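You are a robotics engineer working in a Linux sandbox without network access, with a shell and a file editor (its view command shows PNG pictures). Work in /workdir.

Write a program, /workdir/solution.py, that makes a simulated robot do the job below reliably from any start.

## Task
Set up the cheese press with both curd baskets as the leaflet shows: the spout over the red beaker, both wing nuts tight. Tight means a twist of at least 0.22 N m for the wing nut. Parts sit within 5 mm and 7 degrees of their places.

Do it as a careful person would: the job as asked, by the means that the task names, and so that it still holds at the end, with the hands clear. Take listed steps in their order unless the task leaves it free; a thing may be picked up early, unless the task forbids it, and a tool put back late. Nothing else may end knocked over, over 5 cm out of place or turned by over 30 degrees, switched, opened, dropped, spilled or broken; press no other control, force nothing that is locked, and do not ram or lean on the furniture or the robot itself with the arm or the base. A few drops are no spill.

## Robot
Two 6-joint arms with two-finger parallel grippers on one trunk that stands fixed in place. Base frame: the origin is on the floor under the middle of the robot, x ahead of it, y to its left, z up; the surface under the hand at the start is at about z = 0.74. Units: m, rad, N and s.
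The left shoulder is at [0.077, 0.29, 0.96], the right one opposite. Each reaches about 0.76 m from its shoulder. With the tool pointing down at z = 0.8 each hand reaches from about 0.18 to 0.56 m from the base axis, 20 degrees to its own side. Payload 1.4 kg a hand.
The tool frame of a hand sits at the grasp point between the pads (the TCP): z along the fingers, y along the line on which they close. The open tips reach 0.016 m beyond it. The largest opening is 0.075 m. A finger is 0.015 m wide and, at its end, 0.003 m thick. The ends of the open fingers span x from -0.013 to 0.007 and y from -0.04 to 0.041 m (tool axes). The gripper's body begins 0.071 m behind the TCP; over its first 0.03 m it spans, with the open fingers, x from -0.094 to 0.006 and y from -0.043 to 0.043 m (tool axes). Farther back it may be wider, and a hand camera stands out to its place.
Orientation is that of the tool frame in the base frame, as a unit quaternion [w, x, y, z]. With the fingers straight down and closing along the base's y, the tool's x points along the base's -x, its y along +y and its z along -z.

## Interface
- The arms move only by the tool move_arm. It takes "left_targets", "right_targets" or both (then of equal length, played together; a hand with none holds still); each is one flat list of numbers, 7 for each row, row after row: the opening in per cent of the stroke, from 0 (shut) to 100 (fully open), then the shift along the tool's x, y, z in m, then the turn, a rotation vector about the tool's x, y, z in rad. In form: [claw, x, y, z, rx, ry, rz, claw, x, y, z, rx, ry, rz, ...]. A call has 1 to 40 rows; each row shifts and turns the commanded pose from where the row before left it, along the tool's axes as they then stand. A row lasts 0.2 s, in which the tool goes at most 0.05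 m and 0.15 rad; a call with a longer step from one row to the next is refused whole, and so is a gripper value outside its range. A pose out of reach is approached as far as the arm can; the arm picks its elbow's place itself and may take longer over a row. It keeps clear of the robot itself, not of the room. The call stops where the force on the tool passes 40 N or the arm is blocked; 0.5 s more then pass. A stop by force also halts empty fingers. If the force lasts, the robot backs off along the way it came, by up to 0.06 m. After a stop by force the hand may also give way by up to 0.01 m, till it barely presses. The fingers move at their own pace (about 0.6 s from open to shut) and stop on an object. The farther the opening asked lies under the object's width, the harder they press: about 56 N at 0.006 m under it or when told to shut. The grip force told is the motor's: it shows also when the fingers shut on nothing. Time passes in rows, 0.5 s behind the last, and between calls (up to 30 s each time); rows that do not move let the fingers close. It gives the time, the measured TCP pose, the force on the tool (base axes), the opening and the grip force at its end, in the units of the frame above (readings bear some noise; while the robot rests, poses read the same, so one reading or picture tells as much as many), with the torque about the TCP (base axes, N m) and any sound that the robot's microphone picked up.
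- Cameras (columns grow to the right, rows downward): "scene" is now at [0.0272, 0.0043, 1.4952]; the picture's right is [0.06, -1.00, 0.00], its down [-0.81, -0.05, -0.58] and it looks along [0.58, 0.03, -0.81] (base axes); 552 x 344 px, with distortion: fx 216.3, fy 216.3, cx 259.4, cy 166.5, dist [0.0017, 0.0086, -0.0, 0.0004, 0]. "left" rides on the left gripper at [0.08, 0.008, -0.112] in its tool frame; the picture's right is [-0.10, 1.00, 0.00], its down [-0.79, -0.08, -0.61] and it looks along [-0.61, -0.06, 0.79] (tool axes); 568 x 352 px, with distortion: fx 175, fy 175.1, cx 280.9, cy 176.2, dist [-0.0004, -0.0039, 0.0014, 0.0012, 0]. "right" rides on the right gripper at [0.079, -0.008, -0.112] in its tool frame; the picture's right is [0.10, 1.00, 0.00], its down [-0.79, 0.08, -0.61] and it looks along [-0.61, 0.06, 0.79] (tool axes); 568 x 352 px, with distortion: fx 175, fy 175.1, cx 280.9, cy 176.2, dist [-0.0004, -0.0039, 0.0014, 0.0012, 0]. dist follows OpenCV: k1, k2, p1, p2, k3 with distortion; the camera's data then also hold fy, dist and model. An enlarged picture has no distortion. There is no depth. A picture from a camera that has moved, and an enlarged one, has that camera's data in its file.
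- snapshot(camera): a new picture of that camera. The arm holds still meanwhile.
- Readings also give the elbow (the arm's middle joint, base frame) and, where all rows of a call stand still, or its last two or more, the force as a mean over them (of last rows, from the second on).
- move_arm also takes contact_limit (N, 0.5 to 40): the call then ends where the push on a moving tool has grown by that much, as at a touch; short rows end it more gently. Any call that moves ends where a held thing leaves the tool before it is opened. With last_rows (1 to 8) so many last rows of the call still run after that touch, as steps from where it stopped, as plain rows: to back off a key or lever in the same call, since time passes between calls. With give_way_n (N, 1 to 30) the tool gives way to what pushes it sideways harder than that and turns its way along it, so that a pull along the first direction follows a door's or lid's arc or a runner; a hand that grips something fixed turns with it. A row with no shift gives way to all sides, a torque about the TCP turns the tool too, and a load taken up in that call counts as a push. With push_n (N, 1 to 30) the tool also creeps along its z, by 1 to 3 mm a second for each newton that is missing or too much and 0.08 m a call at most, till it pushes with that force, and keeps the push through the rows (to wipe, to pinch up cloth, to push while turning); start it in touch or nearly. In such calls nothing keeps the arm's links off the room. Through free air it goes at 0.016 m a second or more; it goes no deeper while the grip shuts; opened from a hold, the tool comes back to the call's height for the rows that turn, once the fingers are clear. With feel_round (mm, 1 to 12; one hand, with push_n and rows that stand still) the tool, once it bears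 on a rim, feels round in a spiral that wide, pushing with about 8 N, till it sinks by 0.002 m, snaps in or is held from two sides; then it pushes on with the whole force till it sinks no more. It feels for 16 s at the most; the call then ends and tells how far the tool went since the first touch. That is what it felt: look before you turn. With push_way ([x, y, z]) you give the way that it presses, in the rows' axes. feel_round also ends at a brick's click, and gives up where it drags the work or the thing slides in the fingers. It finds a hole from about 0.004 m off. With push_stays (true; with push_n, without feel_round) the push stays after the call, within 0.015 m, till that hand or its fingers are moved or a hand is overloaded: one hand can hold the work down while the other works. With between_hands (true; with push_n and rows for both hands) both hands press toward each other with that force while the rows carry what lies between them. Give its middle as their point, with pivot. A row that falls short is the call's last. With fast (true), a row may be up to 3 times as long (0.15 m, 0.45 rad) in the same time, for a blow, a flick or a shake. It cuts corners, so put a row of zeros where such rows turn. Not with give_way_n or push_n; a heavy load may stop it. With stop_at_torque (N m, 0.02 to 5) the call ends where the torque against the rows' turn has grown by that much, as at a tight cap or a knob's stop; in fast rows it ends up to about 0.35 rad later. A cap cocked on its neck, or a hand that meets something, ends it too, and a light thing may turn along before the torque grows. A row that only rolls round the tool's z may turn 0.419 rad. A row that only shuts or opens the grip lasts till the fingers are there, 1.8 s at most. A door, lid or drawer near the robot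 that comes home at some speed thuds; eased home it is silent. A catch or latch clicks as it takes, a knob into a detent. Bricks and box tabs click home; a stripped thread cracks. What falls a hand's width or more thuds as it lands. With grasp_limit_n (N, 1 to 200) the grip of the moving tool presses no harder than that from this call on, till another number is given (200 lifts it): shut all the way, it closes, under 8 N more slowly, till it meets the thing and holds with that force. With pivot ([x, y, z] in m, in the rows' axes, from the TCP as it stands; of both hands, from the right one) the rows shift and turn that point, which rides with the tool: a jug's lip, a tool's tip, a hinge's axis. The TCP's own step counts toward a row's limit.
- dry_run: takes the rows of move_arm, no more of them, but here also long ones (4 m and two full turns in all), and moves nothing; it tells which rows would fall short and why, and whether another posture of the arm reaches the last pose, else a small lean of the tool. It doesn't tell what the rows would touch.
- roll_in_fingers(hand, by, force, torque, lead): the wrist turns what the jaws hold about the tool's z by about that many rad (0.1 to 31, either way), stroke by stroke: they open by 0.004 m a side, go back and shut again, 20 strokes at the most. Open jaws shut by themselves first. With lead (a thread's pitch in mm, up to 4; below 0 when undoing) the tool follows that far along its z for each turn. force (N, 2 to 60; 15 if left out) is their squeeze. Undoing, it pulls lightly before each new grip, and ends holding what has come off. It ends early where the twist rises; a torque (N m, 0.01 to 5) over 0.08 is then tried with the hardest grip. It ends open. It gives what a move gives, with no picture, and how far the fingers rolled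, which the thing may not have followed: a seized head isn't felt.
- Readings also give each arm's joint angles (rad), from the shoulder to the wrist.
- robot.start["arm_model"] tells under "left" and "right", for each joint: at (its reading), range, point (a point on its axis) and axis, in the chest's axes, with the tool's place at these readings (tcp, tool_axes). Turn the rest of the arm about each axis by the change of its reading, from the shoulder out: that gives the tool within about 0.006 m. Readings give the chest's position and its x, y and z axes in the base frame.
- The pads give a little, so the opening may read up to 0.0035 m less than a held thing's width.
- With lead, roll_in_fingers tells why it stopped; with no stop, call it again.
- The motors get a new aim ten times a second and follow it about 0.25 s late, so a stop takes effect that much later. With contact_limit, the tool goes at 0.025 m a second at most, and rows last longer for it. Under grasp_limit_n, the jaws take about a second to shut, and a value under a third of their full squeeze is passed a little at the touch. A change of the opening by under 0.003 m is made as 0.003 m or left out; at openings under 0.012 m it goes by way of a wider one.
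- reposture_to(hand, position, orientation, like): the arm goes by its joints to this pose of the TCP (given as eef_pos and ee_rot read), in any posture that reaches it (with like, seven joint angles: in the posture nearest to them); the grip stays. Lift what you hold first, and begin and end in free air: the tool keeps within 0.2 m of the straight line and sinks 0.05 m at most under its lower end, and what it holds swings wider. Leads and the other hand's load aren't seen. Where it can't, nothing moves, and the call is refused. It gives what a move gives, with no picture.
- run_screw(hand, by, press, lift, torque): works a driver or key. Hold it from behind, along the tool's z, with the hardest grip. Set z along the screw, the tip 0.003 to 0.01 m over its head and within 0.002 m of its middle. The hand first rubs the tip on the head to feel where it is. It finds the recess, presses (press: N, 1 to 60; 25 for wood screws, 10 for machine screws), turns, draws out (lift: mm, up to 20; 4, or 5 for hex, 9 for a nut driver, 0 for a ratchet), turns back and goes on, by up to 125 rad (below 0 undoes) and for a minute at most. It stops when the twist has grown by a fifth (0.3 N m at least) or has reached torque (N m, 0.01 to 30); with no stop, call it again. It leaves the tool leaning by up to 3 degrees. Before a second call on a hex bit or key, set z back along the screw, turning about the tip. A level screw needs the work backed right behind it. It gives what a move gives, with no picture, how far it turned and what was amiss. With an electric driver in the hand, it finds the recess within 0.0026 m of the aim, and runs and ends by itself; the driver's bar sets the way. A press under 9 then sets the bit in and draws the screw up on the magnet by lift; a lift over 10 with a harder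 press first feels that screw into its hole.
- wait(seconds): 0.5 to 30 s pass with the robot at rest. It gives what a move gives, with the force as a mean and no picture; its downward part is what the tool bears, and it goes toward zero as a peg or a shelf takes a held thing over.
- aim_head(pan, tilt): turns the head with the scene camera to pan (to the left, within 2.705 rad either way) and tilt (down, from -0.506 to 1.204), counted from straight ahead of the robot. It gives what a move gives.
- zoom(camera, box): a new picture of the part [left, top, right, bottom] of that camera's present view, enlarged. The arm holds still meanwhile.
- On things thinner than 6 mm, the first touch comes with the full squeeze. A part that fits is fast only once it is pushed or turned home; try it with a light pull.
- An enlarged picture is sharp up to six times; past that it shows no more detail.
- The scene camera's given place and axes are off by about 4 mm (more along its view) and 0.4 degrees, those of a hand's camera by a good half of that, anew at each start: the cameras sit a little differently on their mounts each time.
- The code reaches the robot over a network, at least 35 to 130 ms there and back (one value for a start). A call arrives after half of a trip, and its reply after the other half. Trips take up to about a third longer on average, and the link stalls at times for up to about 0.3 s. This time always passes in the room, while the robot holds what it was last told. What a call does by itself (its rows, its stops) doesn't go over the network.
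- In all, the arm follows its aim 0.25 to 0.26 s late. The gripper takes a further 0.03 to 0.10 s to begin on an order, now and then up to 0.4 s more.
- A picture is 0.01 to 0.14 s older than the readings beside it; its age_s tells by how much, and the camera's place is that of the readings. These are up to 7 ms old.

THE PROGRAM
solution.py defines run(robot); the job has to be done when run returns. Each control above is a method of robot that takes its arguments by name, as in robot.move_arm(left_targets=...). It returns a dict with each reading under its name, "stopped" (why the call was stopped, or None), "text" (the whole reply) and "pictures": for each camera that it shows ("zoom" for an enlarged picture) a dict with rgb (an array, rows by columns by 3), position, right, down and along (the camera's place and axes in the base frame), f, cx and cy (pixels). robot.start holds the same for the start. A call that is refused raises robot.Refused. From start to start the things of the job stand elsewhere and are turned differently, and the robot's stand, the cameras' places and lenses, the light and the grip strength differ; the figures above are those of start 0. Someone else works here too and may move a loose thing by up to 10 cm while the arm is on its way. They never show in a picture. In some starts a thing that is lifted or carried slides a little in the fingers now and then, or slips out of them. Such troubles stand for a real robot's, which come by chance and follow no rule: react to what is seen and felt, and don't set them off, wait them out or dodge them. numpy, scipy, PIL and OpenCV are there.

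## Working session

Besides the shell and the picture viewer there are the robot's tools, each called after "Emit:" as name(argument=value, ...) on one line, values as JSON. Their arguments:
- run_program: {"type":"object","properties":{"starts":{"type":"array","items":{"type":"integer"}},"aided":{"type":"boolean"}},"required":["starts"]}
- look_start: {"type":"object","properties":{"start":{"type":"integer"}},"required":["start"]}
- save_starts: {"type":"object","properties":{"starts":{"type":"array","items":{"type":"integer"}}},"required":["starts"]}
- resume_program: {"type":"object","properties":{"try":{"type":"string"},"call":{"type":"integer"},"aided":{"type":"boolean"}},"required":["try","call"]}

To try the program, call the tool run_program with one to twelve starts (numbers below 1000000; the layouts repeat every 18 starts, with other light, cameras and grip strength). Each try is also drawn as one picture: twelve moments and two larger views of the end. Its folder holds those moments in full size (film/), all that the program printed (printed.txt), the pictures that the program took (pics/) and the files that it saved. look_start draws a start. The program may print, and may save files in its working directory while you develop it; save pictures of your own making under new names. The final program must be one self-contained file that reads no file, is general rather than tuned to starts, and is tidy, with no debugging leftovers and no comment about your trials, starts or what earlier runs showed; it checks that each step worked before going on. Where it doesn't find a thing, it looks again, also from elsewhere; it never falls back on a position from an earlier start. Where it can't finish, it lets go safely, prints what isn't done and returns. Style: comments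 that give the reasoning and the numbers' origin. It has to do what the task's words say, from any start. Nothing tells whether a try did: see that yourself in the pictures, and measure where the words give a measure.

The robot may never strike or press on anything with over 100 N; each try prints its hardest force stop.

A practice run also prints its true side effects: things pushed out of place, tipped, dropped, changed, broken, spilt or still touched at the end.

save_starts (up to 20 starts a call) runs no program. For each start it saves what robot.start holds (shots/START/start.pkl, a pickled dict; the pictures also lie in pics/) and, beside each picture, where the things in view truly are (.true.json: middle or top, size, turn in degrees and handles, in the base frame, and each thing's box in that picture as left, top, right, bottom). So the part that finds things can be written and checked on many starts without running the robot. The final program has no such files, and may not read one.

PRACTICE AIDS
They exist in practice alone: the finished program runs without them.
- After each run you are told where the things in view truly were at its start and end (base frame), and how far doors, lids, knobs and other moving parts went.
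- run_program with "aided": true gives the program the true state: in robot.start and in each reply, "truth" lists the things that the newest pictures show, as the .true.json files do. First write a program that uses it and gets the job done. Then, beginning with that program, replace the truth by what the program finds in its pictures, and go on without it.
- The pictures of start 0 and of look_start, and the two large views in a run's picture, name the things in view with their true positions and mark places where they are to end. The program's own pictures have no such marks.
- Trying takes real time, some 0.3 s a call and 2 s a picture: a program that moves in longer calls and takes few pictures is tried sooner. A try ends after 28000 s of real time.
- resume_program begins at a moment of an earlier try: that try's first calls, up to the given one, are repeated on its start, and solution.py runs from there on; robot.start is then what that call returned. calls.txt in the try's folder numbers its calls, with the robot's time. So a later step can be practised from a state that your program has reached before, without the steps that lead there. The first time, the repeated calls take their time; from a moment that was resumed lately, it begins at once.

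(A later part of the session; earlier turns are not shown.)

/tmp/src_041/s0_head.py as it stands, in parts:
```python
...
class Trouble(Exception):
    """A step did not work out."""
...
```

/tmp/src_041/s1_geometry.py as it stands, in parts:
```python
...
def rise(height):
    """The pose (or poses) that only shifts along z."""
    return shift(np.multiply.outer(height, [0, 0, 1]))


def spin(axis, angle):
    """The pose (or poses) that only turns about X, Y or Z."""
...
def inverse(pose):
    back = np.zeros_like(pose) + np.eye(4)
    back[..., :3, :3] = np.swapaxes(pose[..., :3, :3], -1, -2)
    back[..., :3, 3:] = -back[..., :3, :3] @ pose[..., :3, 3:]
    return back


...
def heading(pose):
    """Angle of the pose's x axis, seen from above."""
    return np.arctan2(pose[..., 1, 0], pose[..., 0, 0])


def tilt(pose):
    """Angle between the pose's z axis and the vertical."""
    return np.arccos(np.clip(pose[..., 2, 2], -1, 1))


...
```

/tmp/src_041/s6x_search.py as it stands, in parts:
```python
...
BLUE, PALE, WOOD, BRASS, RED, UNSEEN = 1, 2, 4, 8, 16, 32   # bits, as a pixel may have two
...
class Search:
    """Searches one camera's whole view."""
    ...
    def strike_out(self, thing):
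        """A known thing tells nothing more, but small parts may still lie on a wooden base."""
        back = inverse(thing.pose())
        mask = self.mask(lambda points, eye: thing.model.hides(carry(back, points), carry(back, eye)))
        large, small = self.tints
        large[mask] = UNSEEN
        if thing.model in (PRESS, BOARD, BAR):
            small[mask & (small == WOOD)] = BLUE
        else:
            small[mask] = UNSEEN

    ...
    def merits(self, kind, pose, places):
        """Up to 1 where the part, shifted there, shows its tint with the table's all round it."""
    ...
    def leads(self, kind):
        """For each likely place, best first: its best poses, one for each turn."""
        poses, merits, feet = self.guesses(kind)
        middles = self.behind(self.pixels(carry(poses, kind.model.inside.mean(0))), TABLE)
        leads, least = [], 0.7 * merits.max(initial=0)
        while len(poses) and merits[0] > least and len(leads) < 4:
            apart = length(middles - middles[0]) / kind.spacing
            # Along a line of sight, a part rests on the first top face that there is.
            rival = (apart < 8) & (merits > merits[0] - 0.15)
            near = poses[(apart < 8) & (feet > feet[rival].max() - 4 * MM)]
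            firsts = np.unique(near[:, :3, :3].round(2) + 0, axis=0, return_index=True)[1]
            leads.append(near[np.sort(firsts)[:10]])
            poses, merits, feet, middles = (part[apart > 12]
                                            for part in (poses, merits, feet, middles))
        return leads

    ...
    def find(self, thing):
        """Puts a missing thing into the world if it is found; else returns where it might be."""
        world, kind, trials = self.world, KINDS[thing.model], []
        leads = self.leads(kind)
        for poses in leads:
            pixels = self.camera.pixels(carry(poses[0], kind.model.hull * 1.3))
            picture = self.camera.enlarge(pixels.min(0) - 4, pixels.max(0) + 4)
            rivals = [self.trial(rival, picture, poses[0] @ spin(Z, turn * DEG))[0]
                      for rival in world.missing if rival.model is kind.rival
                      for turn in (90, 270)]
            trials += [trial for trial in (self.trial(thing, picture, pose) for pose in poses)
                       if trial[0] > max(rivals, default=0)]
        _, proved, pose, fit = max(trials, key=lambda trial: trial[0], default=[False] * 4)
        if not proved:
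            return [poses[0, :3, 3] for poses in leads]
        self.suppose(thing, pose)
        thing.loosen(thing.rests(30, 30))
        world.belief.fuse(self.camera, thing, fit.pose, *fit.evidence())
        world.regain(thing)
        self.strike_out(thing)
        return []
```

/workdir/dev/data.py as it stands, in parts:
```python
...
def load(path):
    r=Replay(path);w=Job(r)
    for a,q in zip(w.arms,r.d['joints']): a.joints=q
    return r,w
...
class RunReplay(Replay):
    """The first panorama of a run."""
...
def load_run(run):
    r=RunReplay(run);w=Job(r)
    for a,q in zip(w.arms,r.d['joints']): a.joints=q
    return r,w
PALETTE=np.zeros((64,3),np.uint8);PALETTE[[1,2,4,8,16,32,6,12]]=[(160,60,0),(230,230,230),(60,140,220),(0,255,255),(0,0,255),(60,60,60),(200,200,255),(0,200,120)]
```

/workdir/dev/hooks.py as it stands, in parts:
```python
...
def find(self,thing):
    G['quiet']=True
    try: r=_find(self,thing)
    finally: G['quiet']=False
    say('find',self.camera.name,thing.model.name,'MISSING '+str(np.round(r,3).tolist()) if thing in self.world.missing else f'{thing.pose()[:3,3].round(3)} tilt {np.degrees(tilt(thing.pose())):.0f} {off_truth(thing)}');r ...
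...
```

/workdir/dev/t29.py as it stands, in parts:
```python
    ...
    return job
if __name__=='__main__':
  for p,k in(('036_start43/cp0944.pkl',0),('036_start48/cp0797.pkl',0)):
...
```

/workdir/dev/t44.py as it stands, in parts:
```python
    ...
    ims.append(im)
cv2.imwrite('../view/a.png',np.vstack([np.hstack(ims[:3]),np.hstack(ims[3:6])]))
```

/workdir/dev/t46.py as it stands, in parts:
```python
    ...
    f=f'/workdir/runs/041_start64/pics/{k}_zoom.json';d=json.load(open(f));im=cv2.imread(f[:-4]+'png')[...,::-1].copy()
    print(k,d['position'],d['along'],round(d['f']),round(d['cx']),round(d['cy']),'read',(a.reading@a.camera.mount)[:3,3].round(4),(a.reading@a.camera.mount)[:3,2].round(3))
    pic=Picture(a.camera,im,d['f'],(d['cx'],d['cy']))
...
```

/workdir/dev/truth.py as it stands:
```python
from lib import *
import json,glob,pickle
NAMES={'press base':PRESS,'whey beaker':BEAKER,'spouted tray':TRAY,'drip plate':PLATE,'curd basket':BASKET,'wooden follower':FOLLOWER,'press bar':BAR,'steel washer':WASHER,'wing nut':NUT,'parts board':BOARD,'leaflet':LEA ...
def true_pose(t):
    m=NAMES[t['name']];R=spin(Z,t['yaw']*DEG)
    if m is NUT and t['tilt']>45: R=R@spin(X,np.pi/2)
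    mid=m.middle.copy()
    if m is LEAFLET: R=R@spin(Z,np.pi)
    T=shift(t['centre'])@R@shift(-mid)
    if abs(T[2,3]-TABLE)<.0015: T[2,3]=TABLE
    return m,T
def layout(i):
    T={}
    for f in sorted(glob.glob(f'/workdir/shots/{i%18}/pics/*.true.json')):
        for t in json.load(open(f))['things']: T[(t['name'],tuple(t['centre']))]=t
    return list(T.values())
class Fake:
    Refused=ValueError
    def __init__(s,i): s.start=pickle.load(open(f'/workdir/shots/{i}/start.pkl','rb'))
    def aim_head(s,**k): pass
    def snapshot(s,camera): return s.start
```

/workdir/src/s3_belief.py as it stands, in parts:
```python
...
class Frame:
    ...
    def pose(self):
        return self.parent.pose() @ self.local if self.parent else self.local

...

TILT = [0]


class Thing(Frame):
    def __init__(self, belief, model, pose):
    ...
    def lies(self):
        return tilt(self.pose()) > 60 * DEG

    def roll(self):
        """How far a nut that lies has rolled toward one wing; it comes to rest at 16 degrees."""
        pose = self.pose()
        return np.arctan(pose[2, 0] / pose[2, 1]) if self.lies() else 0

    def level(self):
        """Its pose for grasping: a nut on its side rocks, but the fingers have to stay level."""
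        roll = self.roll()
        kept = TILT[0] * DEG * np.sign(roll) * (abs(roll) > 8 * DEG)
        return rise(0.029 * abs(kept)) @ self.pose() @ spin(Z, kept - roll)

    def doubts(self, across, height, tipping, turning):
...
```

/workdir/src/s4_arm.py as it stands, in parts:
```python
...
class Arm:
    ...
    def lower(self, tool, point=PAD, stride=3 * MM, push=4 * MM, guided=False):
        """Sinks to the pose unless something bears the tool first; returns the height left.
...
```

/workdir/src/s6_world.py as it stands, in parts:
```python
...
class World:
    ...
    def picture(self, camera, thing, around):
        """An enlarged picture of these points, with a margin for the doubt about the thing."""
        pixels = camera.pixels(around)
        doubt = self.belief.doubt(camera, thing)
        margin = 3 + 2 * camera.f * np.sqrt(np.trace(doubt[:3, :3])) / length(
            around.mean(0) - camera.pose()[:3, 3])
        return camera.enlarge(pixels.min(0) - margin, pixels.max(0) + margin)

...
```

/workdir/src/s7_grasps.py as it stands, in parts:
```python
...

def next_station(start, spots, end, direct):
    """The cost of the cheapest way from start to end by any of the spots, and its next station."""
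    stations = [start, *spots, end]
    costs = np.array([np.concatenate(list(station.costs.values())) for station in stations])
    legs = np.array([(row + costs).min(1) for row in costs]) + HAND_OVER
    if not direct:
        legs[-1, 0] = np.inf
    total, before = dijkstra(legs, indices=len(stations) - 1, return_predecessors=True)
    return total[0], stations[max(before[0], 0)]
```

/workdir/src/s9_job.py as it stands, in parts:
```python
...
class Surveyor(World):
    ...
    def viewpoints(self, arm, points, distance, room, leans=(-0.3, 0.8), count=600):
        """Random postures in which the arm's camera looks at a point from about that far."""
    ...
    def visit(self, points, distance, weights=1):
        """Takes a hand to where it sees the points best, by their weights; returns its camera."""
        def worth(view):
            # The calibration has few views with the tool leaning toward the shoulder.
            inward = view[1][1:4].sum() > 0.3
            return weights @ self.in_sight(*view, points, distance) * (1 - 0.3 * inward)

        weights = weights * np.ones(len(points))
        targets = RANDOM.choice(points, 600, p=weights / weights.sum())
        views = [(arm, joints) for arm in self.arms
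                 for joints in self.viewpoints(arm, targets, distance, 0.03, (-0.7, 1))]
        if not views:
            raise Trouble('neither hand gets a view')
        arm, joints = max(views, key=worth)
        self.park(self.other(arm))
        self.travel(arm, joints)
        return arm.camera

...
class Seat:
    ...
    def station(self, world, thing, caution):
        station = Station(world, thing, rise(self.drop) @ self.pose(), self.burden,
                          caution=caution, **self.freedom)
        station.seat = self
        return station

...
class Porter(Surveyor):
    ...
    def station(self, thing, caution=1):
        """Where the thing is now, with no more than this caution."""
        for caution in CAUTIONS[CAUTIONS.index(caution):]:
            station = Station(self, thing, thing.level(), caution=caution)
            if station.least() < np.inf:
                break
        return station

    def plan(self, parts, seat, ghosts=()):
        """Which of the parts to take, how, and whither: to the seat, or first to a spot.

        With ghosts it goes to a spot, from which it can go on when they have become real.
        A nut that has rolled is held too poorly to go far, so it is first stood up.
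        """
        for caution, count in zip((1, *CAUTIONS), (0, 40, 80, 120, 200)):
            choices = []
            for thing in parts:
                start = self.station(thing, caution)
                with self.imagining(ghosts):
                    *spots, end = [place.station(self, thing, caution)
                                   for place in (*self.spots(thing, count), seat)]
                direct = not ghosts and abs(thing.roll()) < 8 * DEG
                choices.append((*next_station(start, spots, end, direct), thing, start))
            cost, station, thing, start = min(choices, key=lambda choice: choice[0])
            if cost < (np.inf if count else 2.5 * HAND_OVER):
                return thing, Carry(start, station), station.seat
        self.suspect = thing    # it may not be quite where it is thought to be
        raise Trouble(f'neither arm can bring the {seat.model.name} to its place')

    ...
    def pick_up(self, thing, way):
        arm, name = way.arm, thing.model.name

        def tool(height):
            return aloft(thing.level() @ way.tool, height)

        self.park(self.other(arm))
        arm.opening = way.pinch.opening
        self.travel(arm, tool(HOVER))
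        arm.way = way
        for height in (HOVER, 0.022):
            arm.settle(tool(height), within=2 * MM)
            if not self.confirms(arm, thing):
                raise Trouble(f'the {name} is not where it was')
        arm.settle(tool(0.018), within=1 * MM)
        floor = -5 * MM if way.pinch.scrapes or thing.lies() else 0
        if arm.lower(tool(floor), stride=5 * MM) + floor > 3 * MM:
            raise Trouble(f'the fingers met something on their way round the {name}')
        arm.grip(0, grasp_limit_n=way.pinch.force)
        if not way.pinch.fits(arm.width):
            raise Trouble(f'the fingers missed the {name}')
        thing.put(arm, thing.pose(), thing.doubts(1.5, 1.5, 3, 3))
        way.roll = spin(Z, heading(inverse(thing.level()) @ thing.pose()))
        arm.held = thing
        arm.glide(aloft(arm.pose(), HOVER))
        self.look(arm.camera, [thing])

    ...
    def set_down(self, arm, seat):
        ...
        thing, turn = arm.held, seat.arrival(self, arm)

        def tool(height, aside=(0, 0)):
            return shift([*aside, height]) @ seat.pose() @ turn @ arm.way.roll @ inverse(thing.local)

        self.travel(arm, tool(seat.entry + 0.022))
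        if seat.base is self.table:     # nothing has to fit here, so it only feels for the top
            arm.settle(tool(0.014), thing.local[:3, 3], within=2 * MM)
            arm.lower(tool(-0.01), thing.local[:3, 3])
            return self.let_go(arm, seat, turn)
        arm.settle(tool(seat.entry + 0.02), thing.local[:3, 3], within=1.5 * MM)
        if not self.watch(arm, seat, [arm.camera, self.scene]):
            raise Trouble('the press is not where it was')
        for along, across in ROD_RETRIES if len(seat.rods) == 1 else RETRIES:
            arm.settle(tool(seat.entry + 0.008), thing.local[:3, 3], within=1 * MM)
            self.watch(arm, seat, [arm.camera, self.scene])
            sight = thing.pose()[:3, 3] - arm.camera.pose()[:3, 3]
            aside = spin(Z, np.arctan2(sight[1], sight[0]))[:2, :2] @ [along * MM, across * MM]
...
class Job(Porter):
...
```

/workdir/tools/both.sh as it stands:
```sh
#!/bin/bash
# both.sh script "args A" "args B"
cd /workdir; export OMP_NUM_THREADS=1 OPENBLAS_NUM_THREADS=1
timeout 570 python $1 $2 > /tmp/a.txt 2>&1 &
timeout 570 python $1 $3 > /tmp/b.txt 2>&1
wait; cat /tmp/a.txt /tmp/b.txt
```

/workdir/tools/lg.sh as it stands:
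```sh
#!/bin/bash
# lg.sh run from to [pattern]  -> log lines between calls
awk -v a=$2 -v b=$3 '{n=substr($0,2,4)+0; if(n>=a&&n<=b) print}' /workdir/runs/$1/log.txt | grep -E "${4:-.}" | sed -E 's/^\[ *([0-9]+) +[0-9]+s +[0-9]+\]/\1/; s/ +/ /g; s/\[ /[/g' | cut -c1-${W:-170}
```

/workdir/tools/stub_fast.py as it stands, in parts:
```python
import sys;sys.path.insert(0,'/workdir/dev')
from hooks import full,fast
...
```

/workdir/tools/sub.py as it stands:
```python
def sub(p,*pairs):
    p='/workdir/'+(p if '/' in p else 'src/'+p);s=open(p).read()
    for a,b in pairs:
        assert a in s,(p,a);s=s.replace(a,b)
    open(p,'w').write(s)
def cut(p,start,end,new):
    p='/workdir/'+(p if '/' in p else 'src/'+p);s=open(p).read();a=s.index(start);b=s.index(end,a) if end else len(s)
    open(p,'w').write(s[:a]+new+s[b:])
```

```bash
cd /workdir; for s in 72 75 77 78; do echo "--- $s"; grep -v "  fit\|settle\|travel\|CHECKP\|clear_hands\|>> survey" runs/043_start$s/log.txt | sed -n '18,400p' | cut -c1-7,19-190 | grep -v "^.\{8\}find scene \(press\|lea\|bask\|tray\|drip\|bar\|foll\|parts\|bea\|was\)" | head -24; done
```

```text
--- 72
[ 115   >> peek beaker
[ 121   find right beaker [0.187 0.137 0.74 ] tilt 1 | est-true [-5.3 10.2  0.3] true [0.192, 0.127, 0.756] tilt 0 yaw -53.0
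[ 125   find right washer MISSING [[-0.909, -0.856, 0.74], [0.111, 0.64, 0.74], [-0.717, -0.848, 0.74], [0.321, 0.258, 0.762]]
[ 125   >> lose beaker
[ 127   seek beaker 1 poses True tilt 1 | est-true [-1.6 10.   3.5] true [0.192, 0.127, 0.756] tilt 0 yaw -53.0
[ 143   find scene wing nut [ 0.224 -0.151  0.756] tilt 90 | est-true [-1.5 10.3  0.3] true [0.232, -0.171, 0.756] tilt 90 yaw 33.0
[ 144   find scene wing nut [ 0.522 -0.092  0.748] tilt 90 | est-true [-2.3 10.4  0.3] true [0.536, -0.1, 0.748] tilt 90 yaw 101.0
[ 144   >> move wing nut [ 0.522 -0.092  0.748] right pinch 1 cost 4.9 lean 20 tilt 90 roll 0 to chassis [ 0.522 -0.092  0.748] tilt 90
[ 161   lower right above 1.3 miss [-0.2 -0.5 -1.3] F [-3.7, -1.1, 3.7]
[ 162   grip right 0.0 -> 43.0 32.0N
[ 164   arrival lean 21 slid [ 0.2 -0.1  3.5] [-0.  -1.1  0.6]
[ 174   lower right above 9.1 miss [-2.3  0.5 -9.1] F [-4.1, -2.5, 5.1]
[ 176   grip right 58.0 -> 58.0 0.1N
[ 179   == moved wing nut off seat [-1.   0.1  1.1] [ 0.4  0.  16.1] | est-true [-2.4 10.3  0.4] true [0.536, -0.108, 0.748] tilt 90 yaw 67.0
[ 179   >> move wing nut [ 0.523 -0.093  0.748] right pinch 1 cost 4.9 lean 20 tilt 90 roll 16 to chassis [ 0.5   -0.106  0.748] tilt 90
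[ 194   lower right above 1.7 miss [-1.5 -0.8 -1.7] F [2.0, 0.0, 3.0]
[ 195   grip right 0.0 -> 42.4 14.6N
[ 202   arrival lean 20 slid [ 0.3 -0.   3.6] [ 0.1 -0.4 -0.5]
[ 212   lower right above 9.2 miss [-0.8 -0.1 -9.2] F [0.8, 1.1, 3.8]
[ 214   grip right 58.0 -> 58.4 0.0N
[ 217   == moved wing nut off seat [0.3 0.1 1.1] [ 0.4  0.1 16. ] | est-true [-2.3 10.6  0.4] true [0.513, -0.124, 0.748] tilt 90 yaw 53.0
[ 217   >> move wing nut [ 0.502 -0.107  0.748] right pinch 1 cost 5.0 lean 10 tilt 90 roll 16 to chassis [ 0.353 -0.125  0.748] tilt 90
[ 233   lower right above 1.7 miss [-0.1 -0.8 -1.7] F [-3.3, -0.8, 2.6]
[ 234   grip right 0.0 -> 42.4 10.3N
--- 75
[  95   calibrate right dq [-0.3  0.2  0.8  4.   0.8  0.5] foot [17.1  0.   0.9] | est-true [-0.4 -0.9  2.5] true [0.505, 0.175, 0.851] tilt 0 yaw 89.0
[  95   >> move wing nut [ 0.308 -0.194  0.748] right pinch 1 cost 5.1 lean -5 tilt 90 roll 0 to chassis [ 0.468 -0.098  0.748] tilt 90
[ 110   lower right above 0.3 miss [-0.1  0.2 -0.3] F [-2.3, -1.3, 5.7]
[ 111   grip right 0.0 -> 43.0 31.2N
[ 113   arrival lean -5 slid [-0.2 -0.4  4. ] [-0.1  0.1  0.5]
[ 123   lower right above 10.5 miss [ -1.1  -0.5 -10.5] F [0.0, -0.4, 2.0]
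[ 125   grip right 58.0 -> 58.0 0.2N
[ 130   == moved wing nut off seat [-1.7  0.1 -0.5] [-0.2 -0.4 15.4] | est-true [-0.7  2.   0.4] true [0.466, -0.111, 0.748] tilt 90 yaw -6.0
[ 130   >> move wing nut [ 0.466 -0.098  0.748] right pinch 1 cost 4.7 lean 40 tilt 90 roll 15 to chassis [ 0.462 -0.071  0.74 ] tilt 0
[ 145   lower right above 1.4 miss [-1.7 -0.7 -1.4] F [-1.6, 0.0, 3.1]
[ 146   grip right 0.0 -> 42.1 32.0N
[ 152   CREEP (0, 35, 58) w 42.1 [-0.  -0.1 -0.2] [-0.1 -0.1  0.2] [np.float64(0.8349498066093248)] inhand [ 2.4 -2.3  3.1] [-12.7  -0.3  10.5]
[ 152   arrival lean -25 slid [ 2.2 -0.4  2.8] [-0.6 -0.3  0.3]
[ 162   lower right above 12.4 miss [ -0.9  -1.  -12.4] F [-0.7, -0.4, 4.4]
[ 164   grip right 58.0 -> 58.0 0.0N
[ 167   == moved wing nut off seat [ 0.2 -2.8 -1.6] [  -0.6    0.2 -166.7] | est-true [-0.6  1.7 -1.1] true [0.464, -0.075, 0.751] tilt 0 yaw -151.0
[ 167   RESULT (0, 35, 58) OK | est-true [-0.6  1.7 -1.1] true [0.464, -0.075, 0.751] tilt 0 yaw -151.0
[ 167   >> recover 
[ 180   >> lose wing nut
[ 194   find scene wing nut MISSING [[0.579, 0.114, 0.77], [0.417, 0.237, 0.762], [0.441, 0.07, 0.77], [0.577, 0.213, 0.762]]
[ 194   >> peek wing nut
[ 205   find left wing nut [ 0.459 -0.074  0.74 ] tilt 0 | est-true [-4.6  0.6  0.5] true [0.464, -0.075, 0.751] tilt 0 yaw -151.0
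[ 205   >> lose wing nut
[ 208   seek wing nut 1 poses True tilt 1 | est-true [-0.2  2.8  1.2] true [0.464, -0.075, 0.751] tilt 0 yaw -151.0
--- 77
[  89   calibrate right dq [-0.2  0.5  0.6 -4.6 -0.1 -2. ] foot [-18.9   4.3   6.6] | est-true [0.2 2.9 2.3] true [0.444, 0.059, 0.851] tilt 0 yaw 89.0
[  89   >> move wing nut [ 0.579 -0.212  0.748] right pinch 1 cost 5.9 lean 35 tilt 90 roll -0 to chassis [ 0.588 -0.171  0.748] tilt 90
[ 111   lower right above 2.0 miss [-0.7 -0.  -2. ] F [-4.9, -1.6, 2.2]
[ 112   grip right 0.0 -> 43.0 31.6N
[ 116   arrival lean 35 slid [ 0.5 -0.4  3.5] [-0.5 -0.2  0.9]
[ 126   lower right above 8.9 miss [-2.1 -2.7 -8.9] F [-9.0, -1.2, 3.9]
[ 128   grip right 58.0 -> 57.9 0.1N
[ 131   == moved wing nut off seat [-0.3 -0.2 -3.4] [-0.1 -0.3 16.2] | est-true [-1.6  2.9  0.1] true [0.585, -0.181, 0.748] tilt 90 yaw -29.0
[ 131   >> move wing nut [ 0.589 -0.168  0.748] right pinch 1 cost 5.0 lean 40 tilt 90 roll 16 to chassis [ 0.545 -0.192  0.74 ] tilt 0
[ 148   lower right above 2.6 miss [-0.8  0.  -2.6] F [-4.1, -0.7, 4.9]
[ 149   grip right 0.0 -> 42.6 13.4N
[ 158   CREEP (0, 10, 58) w 42.6 [-0.  -0.1 -0.1] [-0.3 -0.   0.1] [np.float64(0.8460124778910706)] inhand [ 1.  -2.5  2.6] [-10.8  -0.   11.9]
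[ 158   arrival lean -25 slid [ 0.8 -0.2  2.3] [ 1.6 -0.3  1.5]
[ 167   lower right above 13.1 miss [  0.5  -0.1 -13.1] F [-0.2, -0.3, 2.8]
[ 169   grip right 58.0 -> 57.4 0.1N
[ 174   == moved wing nut off seat [ 0.1 -0.6 -0.3] [   1.2   -0.3 -161.1] | est-true [-0.9  3.7  0.2] true [0.546, -0.196, 0.751] tilt 0 yaw -159.0
[ 174   RESULT (0, 10, 58) OK | est-true [-0.9  3.7  0.2] true [0.546, -0.196, 0.751] tilt 0 yaw -159.0
[ 174   >> recover 
[ 188   >> lose wing nut
[ 201   find scene wing nut MISSING [[0.373, 0.155, 0.775], [0.375, -0.027, 0.775], [0.353, 0.139, 0.775], [0.518, 0.101, 0.762]]
[ 201   >> peek wing nut
[ 206   find left wing nut MISSING []
[ 215   find left wing nut MISSING [[0.484, 0.078, 0.762], [0.362, -0.012, 0.762], [0.357, 0.151, 0.762], [0.422, -0.008, 0.775]]
[ 241   find right wing nut MISSING []
--- 78
[  84   calibrate right dq [-0.4  0.7  0.1 -2.   0.1  0.1] foot [-9.4 -6.2  6.8] | est-true [ 1.1 -7.3  2.3] true [0.502, 0.063, 0.851] tilt 0 yaw -96.0
[  98   find scene wing nut MISSING [[0.544, -0.051, 0.762], [0.581, 0.127, 0.775], [0.485, -0.036, 0.775], [0.426, 0.057, 0.77]]
[  98   >> peek wing nut
[ 109   find left wing nut MISSING [[0.422, 0.172, 0.762], [0.434, 0.088, 0.748], [0.434, 0.021, 0.762], [0.577, 0.029, 0.77]]
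[ 118   find left wing nut MISSING [[0.451, -0.024, 0.77], [0.406, 0.019, 0.775], [0.523, -0.013, 0.762], [0.416, -0.02, 0.775]]
[ 125   find left wing nut MISSING []
[ 131   find left wing nut MISSING [[0.426, -0.057, 0.748]]
[ 138   find left wing nut MISSING []
[ 148   find right wing nut MISSING [[0.531, -0.067, 0.77], [0.46, -0.048, 0.77], [0.434, -0.042, 0.775], [0.537, -0.042, 0.753]]
[ 157   find right wing nut MISSING [[0.455, 0.051, 0.775], [0.505, 0.139, 0.775], [0.491, -0.055, 0.77], [0.539, -0.059, 0.775]]
[ 166   find right wing nut MISSING [[0.457, 0.055, 0.77], [0.409, -0.038, 0.77], [0.52, 0.073, 0.748], [0.595, 0.058, 0.762]]
[ 176   find left wing nut MISSING [[0.434, 0.073, 0.748], [0.518, 0.146, 0.74], [0.451, 0.036, 0.748], [0.558, -0.055, 0.74]]
[ 185   find left wing nut MISSING [[0.441, 0.142, 0.762], [0.423, 0.127, 0.77], [0.424, 0.161, 0.762], [0.426, 0.125, 0.748]]
[ 185   !! TROUBLE a wing nut is not found @ peek:134
[ 185   >> recover 
[ 212   find scene wing nut MISSING [[0.581, 0.127, 0.775], [0.549, -0.051, 0.762], [0.487, -0.036, 0.775], [0.302, -0.379, 0.769]]
[ 212   >> peek wing nut
[ 219   find right wing nut MISSING []
[ 229   find left wing nut MISSING [[0.425, 0.036, 0.762], [0.445, 0.172, 0.762], [0.465, 0.165, 0.77], [0.445, 0.146, 0.77]]
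[ 239   find right wing nut MISSING [[0.553, -0.026, 0.748], [0.44, 0.092, 0.762], [0.486, -0.018, 0.748], [0.327, -0.369, 0.756]]
[ 249   find right wing nut MISSING [[0.416, -0.033, 0.762], [0.43, 0.101, 0.762], [0.415, -0.01, 0.762]]
[ 259   find left wing nut MISSING [[0.564, 0.149, 0.77], [0.484, -0.003, 0.77], [0.432, 0.079, 0.762], [0.434, 0.165, 0.77]]
[ 270   find left wing nut MISSING [[0.49, 0.166, 0.77], [0.493, 0.046, 0.753], [0.46, -0.006, 0.77], [0.481, 0.122, 0.77]]
[ 280   find right wing nut MISSING [[0.562, -0.053, 0.762], [0.384, -0.278, 0.761], [0.471, -0.055, 0.77], [0.364, -0.278, 0.761]]
```

```bash
cd /workdir; cat dev/data.py; for s in 73 74 76 79 80 81 82 83; do echo "--- $s"; grep -B3 "TROUBLE" runs/043_start$s/log.txt | grep -v "settle\|CHECKP" | cut -c1-7,19-170 | head -9; done
```

```text
from truth import *
class Replay(Fake):
    """Scene zooms cut from the stored 3x tiles."""
        d=s.d=pickle.load(open(path,'rb'));s.start=d['start'];s.plain=d['plain'];p=s.plain['pictures']['scene'];s.f=p['f'];s.c=np.array([p['cx'],p['cy']])
        s.tiles=[(cv2.imdecode(t['rgb'],1),t['f'],np.array([t['cx'],t['cy']])) for b,t in d['tiles']];s.n=0
    def snapshot(s,camera): return s.plain
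    def zoom(s,camera,box):
        s.n+=1;k=552/(box[2]-box[0]);f=s.f*k;c=(s.c+.5-box[:2])*k-.5;out=np.zeros((344,552,3),np.uint8)
        for im,tf,tc in s.tiles:
            M=np.c_[np.eye(2)*f/tf,c-tc*f/tf];w=cv2.warpAffine(im,M,(552,344),flags=cv2.INTER_LINEAR,borderMode=cv2.BORDER_REPLICATE);m=cv2.warpAffine(np.ones(im.shape[:2],np.uint8),M,(552,344),flags=cv2.INTER_NEAREST)>0;out[m]=w[m]
        return {'pictures':{'zoom':dict(s.plain['pictures']['scene'],rgb=out,f=f,cx=c[0],cy=c[1])}}
def load(path):
    r=Replay(path);w=Job(r)
    for a,q in zip(w.arms,r.d['joints']): a.joints=q
    return r,w
PATHS=sorted(glob.glob('/workdir/runs/02[89]_start*/data.pkl'))

class RunReplay(Replay):
    """The first panorama of a run."""
    def __init__(s,run):
        d=f'/workdir/runs/{run}/pics/';i=int(run.split('start')[1].split('_')[0]);s.start=pickle.load(open(f'/workdir/shots/{i%18}/start.pkl','rb'))
        def pic(n):
            j=json.load(open(n[:-3]+'json'));j['rgb']=cv2.imread(n)[...,::-1].copy();return j
        p=pic(d+'002_scene.png');s.plain={'pictures':{'scene':p}};s.f=p['f'];s.c=np.array([p['cx'],p['cy']]);s.n=0
        z=[pic(n) for n in sorted(glob.glob(d+'*_zoom.png'))[1:10]]
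        s.all=[(t['rgb'],t['f'],np.array([t['cx'],t['cy']])) for t in z];s.tiles=s.all
        s.d={'joints':[parked(type('A',(),{'sign':k})) for k in(1,-1)],'truth':layout(i)}
def load_run(run):
    r=RunReplay(run);w=Job(r)
    for a,q in zip(w.arms,r.d['joints']): a.joints=q
    return r,w
PALETTE=np.zeros((64,3),np.uint8);PALETTE[[1,2,4,8,16,32,6,12]]=[(160,60,0),(230,230,230),(60,140,220),(0,255,255),(0,0,255),(60,60,60),(200,200,255),(0,200,120)]
--- 73
--- 74
[ 154   travel right to [ 0.422 -0.037  0.907] q [ 0.66  0.85 -0.69 -0.22  0.05  0.59]
[ 164   find right wing nut [0.178 0.045 0.748] tilt 90 | est-true [-3.2  4.3  0.3] true [0.187, 0.05, 0.748] tilt 90 yaw 147.0
[ 164   >> lose wing nut
[ 164   !! TROUBLE neither hand gets a view @ visit:90 < seek:100 < make_sure:115 < peek:131
--
[ 475     fit left wing nut n=202 sc=0.34 d=[2.5 1.3 0.2] [-20.2  -4.4  -3.8] chi=2.8 sig=[2.3 1.  2.7]
[ 476     fit scene wing nut n=55 sc=0.28 d=[0.3 3.5 0.1] [ 2.9  0.6 -1.3] chi=1.9 sig=[2.1 0.6 2. ]
[ 476     JOLT scene wing nut n=55 sc=0.35 d=[ 6.9 -0.5  0.4] [ -2.8  -0.6 -13.4] chi=2.8 sig=[4.6 2.2 4.5]
[ 476   !! TROUBLE the wing nut is not seen where it was let go @ let_go:398 < let_go:166 < set_down:356 < set_down:21 < move:299
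--- 76
[ 178   lower right above 32.2 miss [ -1.   -0.5 -32.2] F [0.7, 2.5, 11.6]
[ 180   grip right 51.0 -> 50.8 0.0N
[ 182     fit right wing nut n=191 sc=0.17 d=[ 3.5 -4.2 -0.4] [ 0.5 -3.2 -2.8] chi=2.5 sig=[2.4 0.9 2.4]
[ 182   !! TROUBLE the wing nut is not seen where it was let go @ let_go:398 < let_go:166 < set_down:356 < set_down:21 < move:299
--
[ 368   find right wing nut MISSING [[0.308, -0.341, 0.77], [0.347, -0.257, 0.77], [0.399, 0.176, 0.775], [0.365, -0.26, 0.77]]
[ 369   travel right to [ 0.241 -0.361  0.931] q [-0.16  0.01  0.48 -0.3   0.01  0.7 ]
[ 377   find right wing nut MISSING [[0.271, -0.369, 0.775], [0.29, -0.341, 0.775], [0.347, -0.233, 0.77], [0.382, 0.2, 0.762]]
[ 377   !! TROUBLE a wing nut is not found @ peek:134
--- 79
[ 642   travel right to [ 0.078 -0.607  1.069] q [-1.49  0.   -0.1  -0.3  -0.    0.  ]
[ 643   travel left to [0.381 0.517 0.893] q [ 0.5   0.41  0.11 -0.56 -0.1  -1.64]
[ 647   find left wing nut MISSING []
[ 647   !! TROUBLE a wing nut is not found @ peek:134
--
[ 757   find right wing nut MISSING [[0.456, -0.055, 0.77], [0.48, -0.416, 0.764], [0.497, -0.446, 0.764], [0.516, -0.494, 0.775]]
[ 758   travel right to [ 0.417 -0.146  0.954] q [ 0.44  0.62 -0.47 -0.15  0.05  0.58]
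[ 768   find right wing nut MISSING [[0.49, -0.044, 0.775], [0.54, 0.12, 0.762], [0.456, -0.015, 0.775], [0.583, 0.128, 0.762]]
[ 768   !! TROUBLE a wing nut is not found @ peek:134
--- 80
[ 136     JOLT left wing nut n=186 sc=0.37 d=[5.5 0.3 3. ] [10.5 11.7 -2.8] chi=3.8 sig=[4.8 2.3 4.7]
[ 137     fit scene wing nut n=53 sc=0.37 d=[ 6.7 -0.3  0.1] [ 0.5 -0.1  2.2] chi=3.4 sig=[2.2 0.7 2.1]
[ 137     JOLT scene wing nut n=53 sc=0.46 d=[7.5 0.1 1.5] [ 2.2  4.2 -3.3] chi=2.2 sig=[4.7 2.2 4.5]
[ 137   !! TROUBLE the wing nut is not seen where it was let go @ let_go:398 < let_go:166 < set_down:356 < set_down:21 < move:299
--- 81
[ 139   travel right to [ 0.55  -0.231  0.803] q [ 0.14  0.96 -0.48 -0.68  0.21  0.78]
[ 143     fit right wing nut n=205 sc=0.03 d=[0.4 1.  0.6] [ 0. -0.  0.] chi=0.8 sig=[1.5 1.2 1.6]
[ 143   !! TROUBLE the wing nut is not where it was @ pick_up:314 < move:298
--- 82
[ 126   travel right to [0.209 0.028 0.942] q [ 1.01  0.07  0.35 -0.66  0.57  1.78]
[ 131   find right wing nut [0.167 0.133 0.749] tilt 90 | est-true [-2.9 15.8  0.5] true [0.18, 0.112, 0.748] tilt 90 yaw 65.0
[ 131   >> lose wing nut
[ 131   !! TROUBLE neither hand gets a view @ visit:90 < seek:100 < make_sure:115 < peek:131
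--
[ 244     fit right wing nut n=197 sc=0.33 d=[ 3.1 -4.5 -0. ] [-2.6  7.6 -0.1] chi=2.3 sig=[2.6 1.  2.5]
[ 244     JOLT right wing nut n=197 sc=0.42 d=[ 3.1 -9.1  2.5] [15.5 -5.2  4.8] chi=4.5 sig=[4.9 2.3 4.7]
[ 245     fit scene wing nut n=71 sc=0.37 d=[ 2.6 -4.   0.3] [-1.3  4.8  2.7] chi=2.7 sig=[2.2 0.8 2.1]
[ 245   !! TROUBLE the wing nut is not seen where it was let go @ let_go:398 < let_go:166 < set_down:356 < set_down:21 < move:299
--- 83
[ 299   travel left to [0.068 0.622 1.074] q [ 1.5  -0.01 -0.08 -0.31  0.01 -0.01]
[ 300   travel right to [ 0.458 -0.11   0.895] q [ 0.44  0.68 -0.35 -0.5   0.19  0.59]
[ 308   find right wing nut MISSING [[0.503, 0.029, 0.77], [0.343, 0.038, 0.762], [0.399, 0.043, 0.77], [0.384, 0.069, 0.762]]
[ 308   !! TROUBLE a wing nut is not found @ peek:134
--
[ 470   find left wing nut MISSING [[0.434, 0.249, 0.77], [0.495, 0.217, 0.77], [0.493, 0.059, 0.77], [0.511, 0.161, 0.74]]
[ 471   travel left to [0.154 0.69  0.902] q [ 1.18  0.53 -0.11 -0.35  0.03 -1.62]
[ 481   find left wing nut MISSING [[0.38, 0.094, 0.762], [0.401, 0.077, 0.762], [0.423, -0.216, 0.756], [0.326, 0.142, 0.775]]
[ 481   !! TROUBLE a wing nut is not found @ peek:134
```

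```bash
cd /workdir; for a in "74 440 480" "80 100 170" "82 210 290"; do set -- $a; echo "--- $1"; W=185 tools/lg.sh 043_start$1 $2 $3 "move|lower|grip|arrival|find.*nut|seek|CREEP" | head -9; done; python - <<'E'
import sys;sys.path.insert(0,'/workdir/dev')
import os;os.chdir('/workdir/dev')
from data import *
r,w=load_run('043_start78');s=Search(w,w.scene,3)
for th in list(w.missing)[:-2]: s.find(th)
print([t.model.name for t in w.missing])
im=s.picture.rgb[...,::-1];t=PALETTE[s.tints[1]]
os.system('rm -f ../view/*');cv2.imwrite('../view/a.png',np.vstack([im[280:680,500:1400],t[280:680,500:1400]]))
E
```

```text
--- 74
457 lower left above 1.8 miss [0. 0.7 -1.8] F [-0.1, 1.2, 5.2]
458 grip left 0.0 -> 15.4 31.5N
462 arrival lean -18 slid [-1.1 -6.7 5. ] [-0.2 -1.7 0.4]
471 lower left above 10.1 miss [-0.4 0.6 -10.1] F [-2.4, 1.2, 9.9]
473 grip left 42.0 -> 42.2 0.0N
476 !! TROUBLE the wing nut is not seen where it was let go @ let_go:398 < let_go:166 < set_down:356 < set_down:21 < move:299
--- 80
113 lower left above -0.3 miss [0.7 0.3 0.3] F [0.0, 0.6, 0.6]
114 grip left 0.0 -> 42.9 31.6N
121 arrival lean 5 slid [-1.4 -0.7 5.7] [-3.4 -0.5 0.3]
130 lower left above 11.2 miss [-0.5 1.1 -11.2] F [3.4, -0.8, 5.4]
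132 grip left 58.0 -> 58.0 0.1N
137 !! TROUBLE the wing nut is not seen where it was let go @ let_go:398 < let_go:166 < set_down:356 < set_down:21 < move:299
145 fit scene follower n=143 sc=0.87 d=[-0.2 -0.4 0.6] [0.1 -0.1 0. ] chi=1.0 sig=[0.3 0.7 0.8]
146 fit scene follower n=131 sc=0.80 d=[0.1 0.1 0.1] [0. -0. 0.] chi=1.1 sig=[0.6 0.6 0.8]
161 find scene wing nut [0.3 0.096 0.753] tilt 118 | est-true [-1.1 7.8 0.2] true [0.311, 0.088, 0.747] tilt 118 yaw 87.0
--- 82
213 >> move wing nut [0.426 -0.289 0.748] right pinch 1 cost 4.5 lean 5 tilt 90 roll -0 to chassis [0.423 -0.289 0.748] tilt 90
229 lower right above 0.9 miss [0.6 0.2 -0.9] F [-2.2, 0.1, 6.4]
230 grip right 0.0 -> 42.0 32.7N
232 arrival lean 4 slid [1.3 -1.9 3.2] [-15.6 0.4 1.1]
240 lower right above 14.4 miss [-0.8 -0.2 -14.4] F [-2.2, 0.8, 6.2]
242 grip right 58.0 -> 57.9 0.1N
245 !! TROUBLE the wing nut is not seen where it was let go @ let_go:398 < let_go:166 < set_down:356 < set_down:21 < move:299
253 fit scene follower n=194 sc=0.87 d=[-0.2 -0.3 0.6] [0.1 -0.1 0. ] chi=1.2 sig=[0.2 0.4 0.6]
254 fit scene follower n=177 sc=0.85 d=[0.1 0.1 -0.2] [-0. 0. -0.] chi=0.5 sig=[0.4 0.4 0.7]
['wing nut', 'wing nut']
```

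View /workdir/view/a.png

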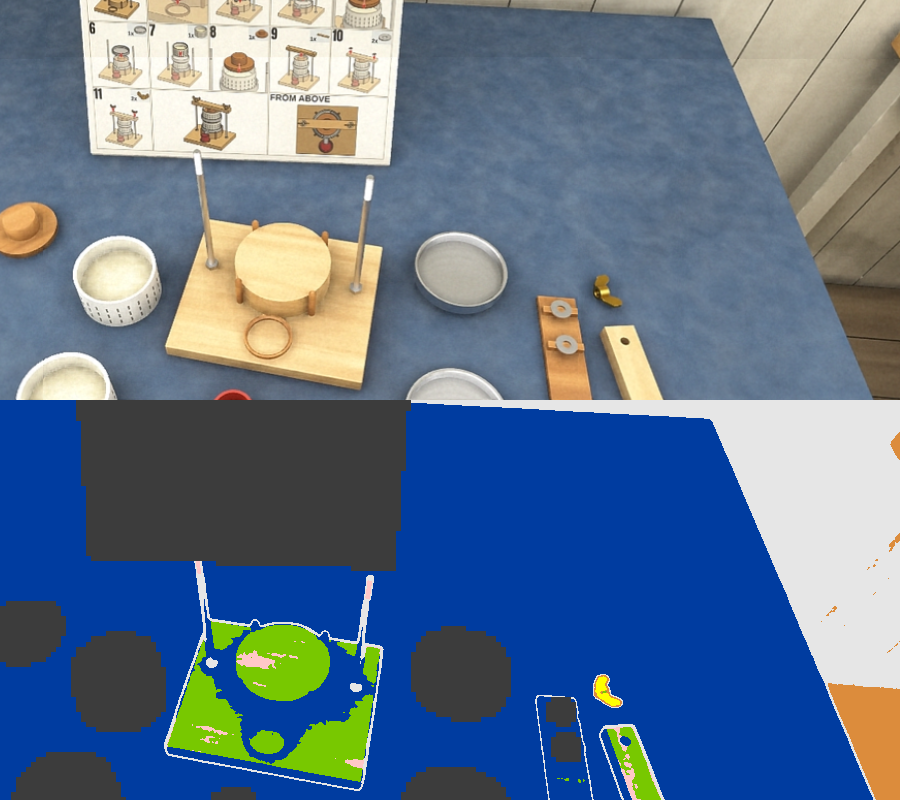

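```bash
cd /workdir; cat > /tmp/e3.py <<'E'
import sys;sys.path.insert(0,'/workdir/tools')
from sub import *
sub('s3_belief.py',("TILT = [0]\n\n\n",""),
("""        roll = self.roll()
        kept = TILT[0] * DEG * np.sign(roll) * (abs(roll) > 8 * DEG)
        return rise(0.029 * abs(kept)) @ self.pose() @ spin(Z, kept - roll)
""","""        return self.pose() @ spin(Z, -self.roll())
"""))
sub('s6x_search.py',
("            small[mask & (small == WOOD)] = BLUE\n","            small[mask & (small & (PALE | WOOD) == WOOD)] = BLUE\n"),
("        leads, least = [], 0.7 * merits.max(initial=0)\n        while len(poses) and merits[0] > least and len(leads) < 4:",
 "        leads, least = [], 0.7 * merits.max(initial=0) * (not kind.small)\n        while len(poses) and merits[0] > least and len(leads) < 4 + 4 * kind.small:"),
("""                       if trial[0] > max(rivals, default=0)]
""","""                       if trial[0] > max(rivals, default=0)]
            if kind.small and any(proved and worth > 1.4 for worth, proved, *_ in trials):
                break
"""))
sub('s7_grasps.py',
("def next_station(start, spots, end, direct):\n    \"\"\"The cost of the cheapest way from start to end by any of the spots, and its next station.\"\"\"",
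 "def next_station(start, spots, end, toll):\n    \"\"\"The cost of the cheapest way from start to end by any of the spots, and its next station.\n\n    The way without any spot costs a toll.\n    \"\"\""),
("    if not direct:\n        legs[-1, 0] = np.inf\n","    legs[-1, 0] += toll\n"))
sub('s9_job.py',
("        way.roll = spin(Z, heading(inverse(thing.level()) @ thing.pose()))\n","        way.roll = spin(Z, thing.roll())\n"),
("""                direct = not ghosts and abs(thing.roll()) < 8 * DEG
                choices.append((*next_station(start, spots, end, direct), thing, start))
""","""                toll = np.inf if ghosts or abs(thing.roll()) > 8 * DEG else 6 * thing.lies()
                choices.append((*next_station(start, spots, end, toll), thing, start))
"""),
("A nut that has rolled is held too poorly to go far, so it is first stood up.","A nut that lies is better stood up first, for a deeper grasp at any lean; one that has\n        rolled is held too poorly to go far."),
("""        views = [(arm, joints) for arm in self.arms
                 for joints in self.viewpoints(arm, targets, distance, 0.03, (-0.7, 1))]
""","""        views = [(arm, joints) for arm, farther in product(self.arms, (1, 1.5))
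                 for joints in self.viewpoints(arm, targets, farther * distance, 0.03, (-0.7, 1))]
"""),
("""            arm.lower(tool(-0.01), thing.local[:3, 3])
""","""            if arm.lower(tool(-0.01), thing.local[:3, 3]) > 0.02:
                raise Trouble('that spot on the table is not free')
"""),
)
E
python /tmp/e3.py; cat > dev/t47.py <<'E'
from data import *
import sys,time
def panoramas(run):
    d=f'/workdir/runs/{run}/pics/';fs=sorted(glob.glob(d+'*_zoom.json'),key=lambda f:int(f.split('/')[-1].split('_')[0]));out=[];cur=[]
    for f in fs:
        j=json.load(open(f))
        if j['position'][2]>1.4 and 590<j['f']<680: cur.append(f)
        else: cur=[]
        if len(cur)==9: out.append(cur);cur=[]
    return out
def replay(run,k):
    r=RunReplay(run);r.tiles=[]
    for f in panoramas(run)[k]:
        j=json.load(open(f));r.tiles.append((cv2.imread(f[:-4]+'png')[...,::-1].copy(),j['f'],np.array([j['cx'],j['cy']])))
    w=Job(r)
    for a,q in zip(w.arms,r.d['joints']): a.joints=q
    return r,w
if __name__=='__main__':
  _t=Search.trial
  def trial(s,th,pic,pose):
    r=_t(s,th,pic,pose)
    if r[3]: s.trials.append((r[0],r[1],r[3].score,s.camera.pose()@r[3].pose))
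    return r
  Search.trial=trial
  for a in sys.argv[1:]:
    run,k=a.split(':');r,w=replay(run,int(k));s=Search(w,w.scene,3);s.trials=[]
    for th in list(w.missing)[:-2]: s.find(th)
    out=[]
    for th in w.missing[-2:]:
        s.trials=[];t0=time.time();left=s.find(th);b=max(s.trials,key=lambda t:t[0],default=None)
        out.append(('MISS%d '%len(left) if th in w.missing else 'ok ')+(f'{b[0]:.2f} sc {b[2]:.2f} at {b[3][:3,3].round(3)} tilt {np.degrees(tilt(b[3])):.0f} n={len(s.trials)}' if b else '')+f' {time.time()-t0:.0f}s')
    print(a,[t.model.name[:4] for t in w.missing],*out,sep=' | ',flush=True)
    cv2.imwrite(f'/tmp/tint{run[-2:]}.png',np.vstack([s.picture.rgb[...,::-1],PALETTE[s.tints[1]]]))
E
tools/both.sh dev/t47.py "043_start78:0 043_start75:-1 043_start77:-1 043_start79:-1 041_start60:0" "043_start83:-1 043_start76:-1 043_start72:-1 043_start73:-1 043_start81:-1 043_start82:-1" | cut -c1-220
```

```text
Traceback (most recent call last):
  File "/workdir/dev/t47.py", line 26, in <module>
    run,k=a.split(':');r,w=replay(run,int(k));s=Search(w,w.scene,3);s.trials=[]
                           ~~~~~~^^^^^^^^^^^^
  File "/workdir/dev/t47.py", line 13, in replay
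    for f in panoramas(run)[k]:
             ~~~~~~~~~~~~~~^^^
IndexError: list index out of range
Traceback (most recent call last):
  File "/workdir/dev/t47.py", line 26, in <module>
    run,k=a.split(':');r,w=replay(run,int(k));s=Search(w,w.scene,3);s.trials=[]
                           ~~~~~~^^^^^^^^^^^^
  File "/workdir/dev/t47.py", line 13, in replay
    for f in panoramas(run)[k]:
             ~~~~~~~~~~~~~~^^^
IndexError: list index out of range
```

```bash
cd /workdir; python - <<'E'
import json,glob
fs=sorted(glob.glob('/workdir/runs/043_start78/pics/*_zoom.json'),key=lambda f:int(f.split('/')[-1].split('_')[0]))
print([(f.split('/')[-1][:3],round(json.load(open(f))['f']),round(json.load(open(f))['position'][2],1)) for f in fs[:14]])
E
```

```text
[('011', 713, 1.5), ('012', 734, 1.5), ('013', 728, 1.5), ('014', 734, 1.5), ('015', 728, 1.5), ('016', 720, 1.5), ('017', 728, 1.5), ('018', 733, 1.5), ('019', 728, 1.5), ('020', 733, 1.5), ('021', 752, 1.5), ('022', 702, 1.5), ('024', 510, 1.5), ('025', 533, 1.5)]
```

```bash
cd /workdir; python - <<'E'
import sys;sys.path.insert(0,'tools')
from sub import *
cut('dev/t47.py',"    for f in fs:\n","    return out","""    J=[json.load(open(f)) for f in fs];key=[(round(j['cx']/500-.55),round(j['cy']/320-.55)) if j['position'][2]>1.4 else None for j in J]
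    out=[fs[i:i+9] for i in range(len(fs)) if key[i:i+9]==[(a,b) for a in(1,0,-1) for b in(1,0,-1)]]
""")
E
tools/both.sh dev/t47.py "043_start78:0 043_start75:-1 043_start77:-1 043_start79:-1 041_start60:0" "043_start83:-1 043_start76:-1 043_start72:-1 043_start73:-1 043_start81:-1 043_start82:-1" | cut -c1-220
```

```text
043_start78:0 | [] | ok 1.55 sc 0.70 at [0.288 0.052 0.748] tilt 90 n=10 1s | ok 1.47 sc 0.70 at [ 0.553 -0.321  0.748] tilt 90 n=10 0s
043_start75:-1 | [] | ok 1.41 sc 0.77 at [ 0.463 -0.076  0.74 ] tilt 0 n=20 1s | ok 1.34 sc 0.64 at [ 0.612 -0.157  0.748] tilt 91 n=10 0s
043_start77:-1 | [] | ok 1.40 sc 0.61 at [ 0.633 -0.282  0.748] tilt 91 n=20 1s | ok 1.39 sc 0.77 at [ 0.55  -0.196  0.74 ] tilt 0 n=10 0s
043_start79:-1 | [] | ok 1.56 sc 0.75 at [ 0.535 -0.128  0.748] tilt 90 n=10 1s | ok 1.58 sc 0.83 at [ 0.367 -0.339  0.74 ] tilt 0 n=10 1s
041_start60:0 | [] | ok 1.44 sc 0.68 at [0.284 0.053 0.748] tilt 90 n=10 1s | ok 1.50 sc 0.72 at [ 0.551 -0.318  0.748] tilt 90 n=10 1s
043_start83:-1 | [] | ok 1.54 sc 0.72 at [0.582 0.122 0.748] tilt 89 n=10 1s | ok 1.45 sc 0.80 at [ 0.356 -0.131  0.74 ] tilt 0 n=10 0s
043_start76:-1 | [] | ok 1.53 sc 0.66 at [ 0.271 -0.143  0.748] tilt 90 n=10 1s | ok 1.54 sc 0.82 at [0.353 0.136 0.74 ] tilt 0 n=10 0s
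043_start72:-1 | ['tray', 'beak', 'wing'] | ok 1.55 sc 0.65 at [ 0.226 -0.156  0.756] tilt 89 n=10 1s | MISS1 1.17 sc 0.71 at [ 0.372 -0.1    0.74 ] tilt 0 n=10 0s
043_start73:-1 | [] | ok 1.37 sc 0.78 at [ 0.413 -0.207  0.74 ] tilt 0 n=10 1s | ok 1.24 sc 0.69 at [ 0.425 -0.193  0.74 ] tilt 0 n=10 1s
043_start81:-1 | ['tray', 'wing'] | ok 1.48 sc 0.71 at [ 0.242 -0.424  0.748] tilt 90 n=10 1s | MISS1 1.09 sc 0.66 at [ 0.49  -0.274  0.74 ] tilt 0 n=10 0s
043_start82:-1 | ['tray', 'wing'] | ok 1.48 sc 0.72 at [ 0.448 -0.247  0.74 ] tilt 0 n=10 1s | MISS1 0.83 sc 0.37 at [0.184 0.132 0.749] tilt 94 n=10 0s
```

```bash
cd /workdir; grep "move wing\|== moved\|lose\|find.*nut" runs/043_start73/log.txt | cut -c1-7,19-200 | head -12; python - <<'E'
import cv2,numpy as np,os
os.system('rm -f view/*');out=[]
for s in ('72','81','73','75'):
    im=cv2.imread(f'/tmp/tint{s}.png');h=len(im)//2;m=(im[h:]==(0,255,255)).all(-1).astype(np.uint8)
    n,l,st,c=cv2.connectedComponentsWithStats(cv2.dilate(m,np.ones((9,9))))
    for k in np.argsort(-st[1:,4])[:2]+1:
        x,y=c[k].astype(int);x=max(x,40);y=max(y,40)
        out.append(cv2.resize(np.vstack([im[y-32:y+32,x-32:x+32],im[h+y-32:h+y+32,x-32:x+32]]),None,fx=2,fy=2,interpolation=cv2.INTER_NEAREST))
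cv2.imwrite('view/a.png',np.hstack(out))
E
```

```text
[  49   find scene wing nut [ 0.312 -0.287  0.748] tilt 0 | est-true [0.  0.8 0.5] true [0.312, -0.288, 0.759] tilt 0 yaw -93.0
[  53   find scene wing nut [ 0.504 -0.256  0.748] tilt 90 | est-true [0.2 1.5 0.4] true [0.492, -0.257, 0.748] tilt 90 yaw -90.0
[  83   >> move wing nut [ 0.312 -0.287  0.748] right pinch 2 cost 12.6 lean -40 tilt 0 roll 0 to chassis [ 0.419 -0.179  0.748] tilt 90
[ 110   == moved wing nut off seat [ 0.9 -0.2 -4. ] [  0.5   0.4 163.5] | est-true [-0.1  3.3  0.2] true [0.412, -0.185, 0.748] tilt 90 yaw -78.0
[ 110   >> move wing nut [ 0.423 -0.179  0.748] right pinch 1 cost 4.4 lean 49 tilt 90 roll 17 to chassis [ 0.407 -0.19   0.74 ] tilt 0
[ 147   == moved wing nut off seat [-0.8  0.2 -0.3] [  0.1  -0.  171.9] | est-true [-0.6  2.5  0.2] true [0.408, -0.193, 0.751] tilt 0 yaw -176.0
[ 160   >> lose wing nut
[ 174   find scene wing nut MISSING [[0.455, 0.047, 0.753], [0.516, 0.046, 0.762], [0.503, 0.012, 0.74], [0.492, 0.082, 0.753]]
[ 183   find left wing nut MISSING [[0.507, -0.052, 0.748], [0.336, 0.007, 0.77], [0.509, 0.003, 0.77], [0.529, -0.043, 0.748]]
[ 195   find right wing nut MISSING [[0.388, -0.024, 0.77], [0.405, 0.124, 0.762], [0.359, -0.01, 0.775], [0.423, 0.099, 0.775]]
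[ 201   find right wing nut MISSING [[0.352, 0.124, 0.762]]
[ 207   find right wing nut MISSING []
```

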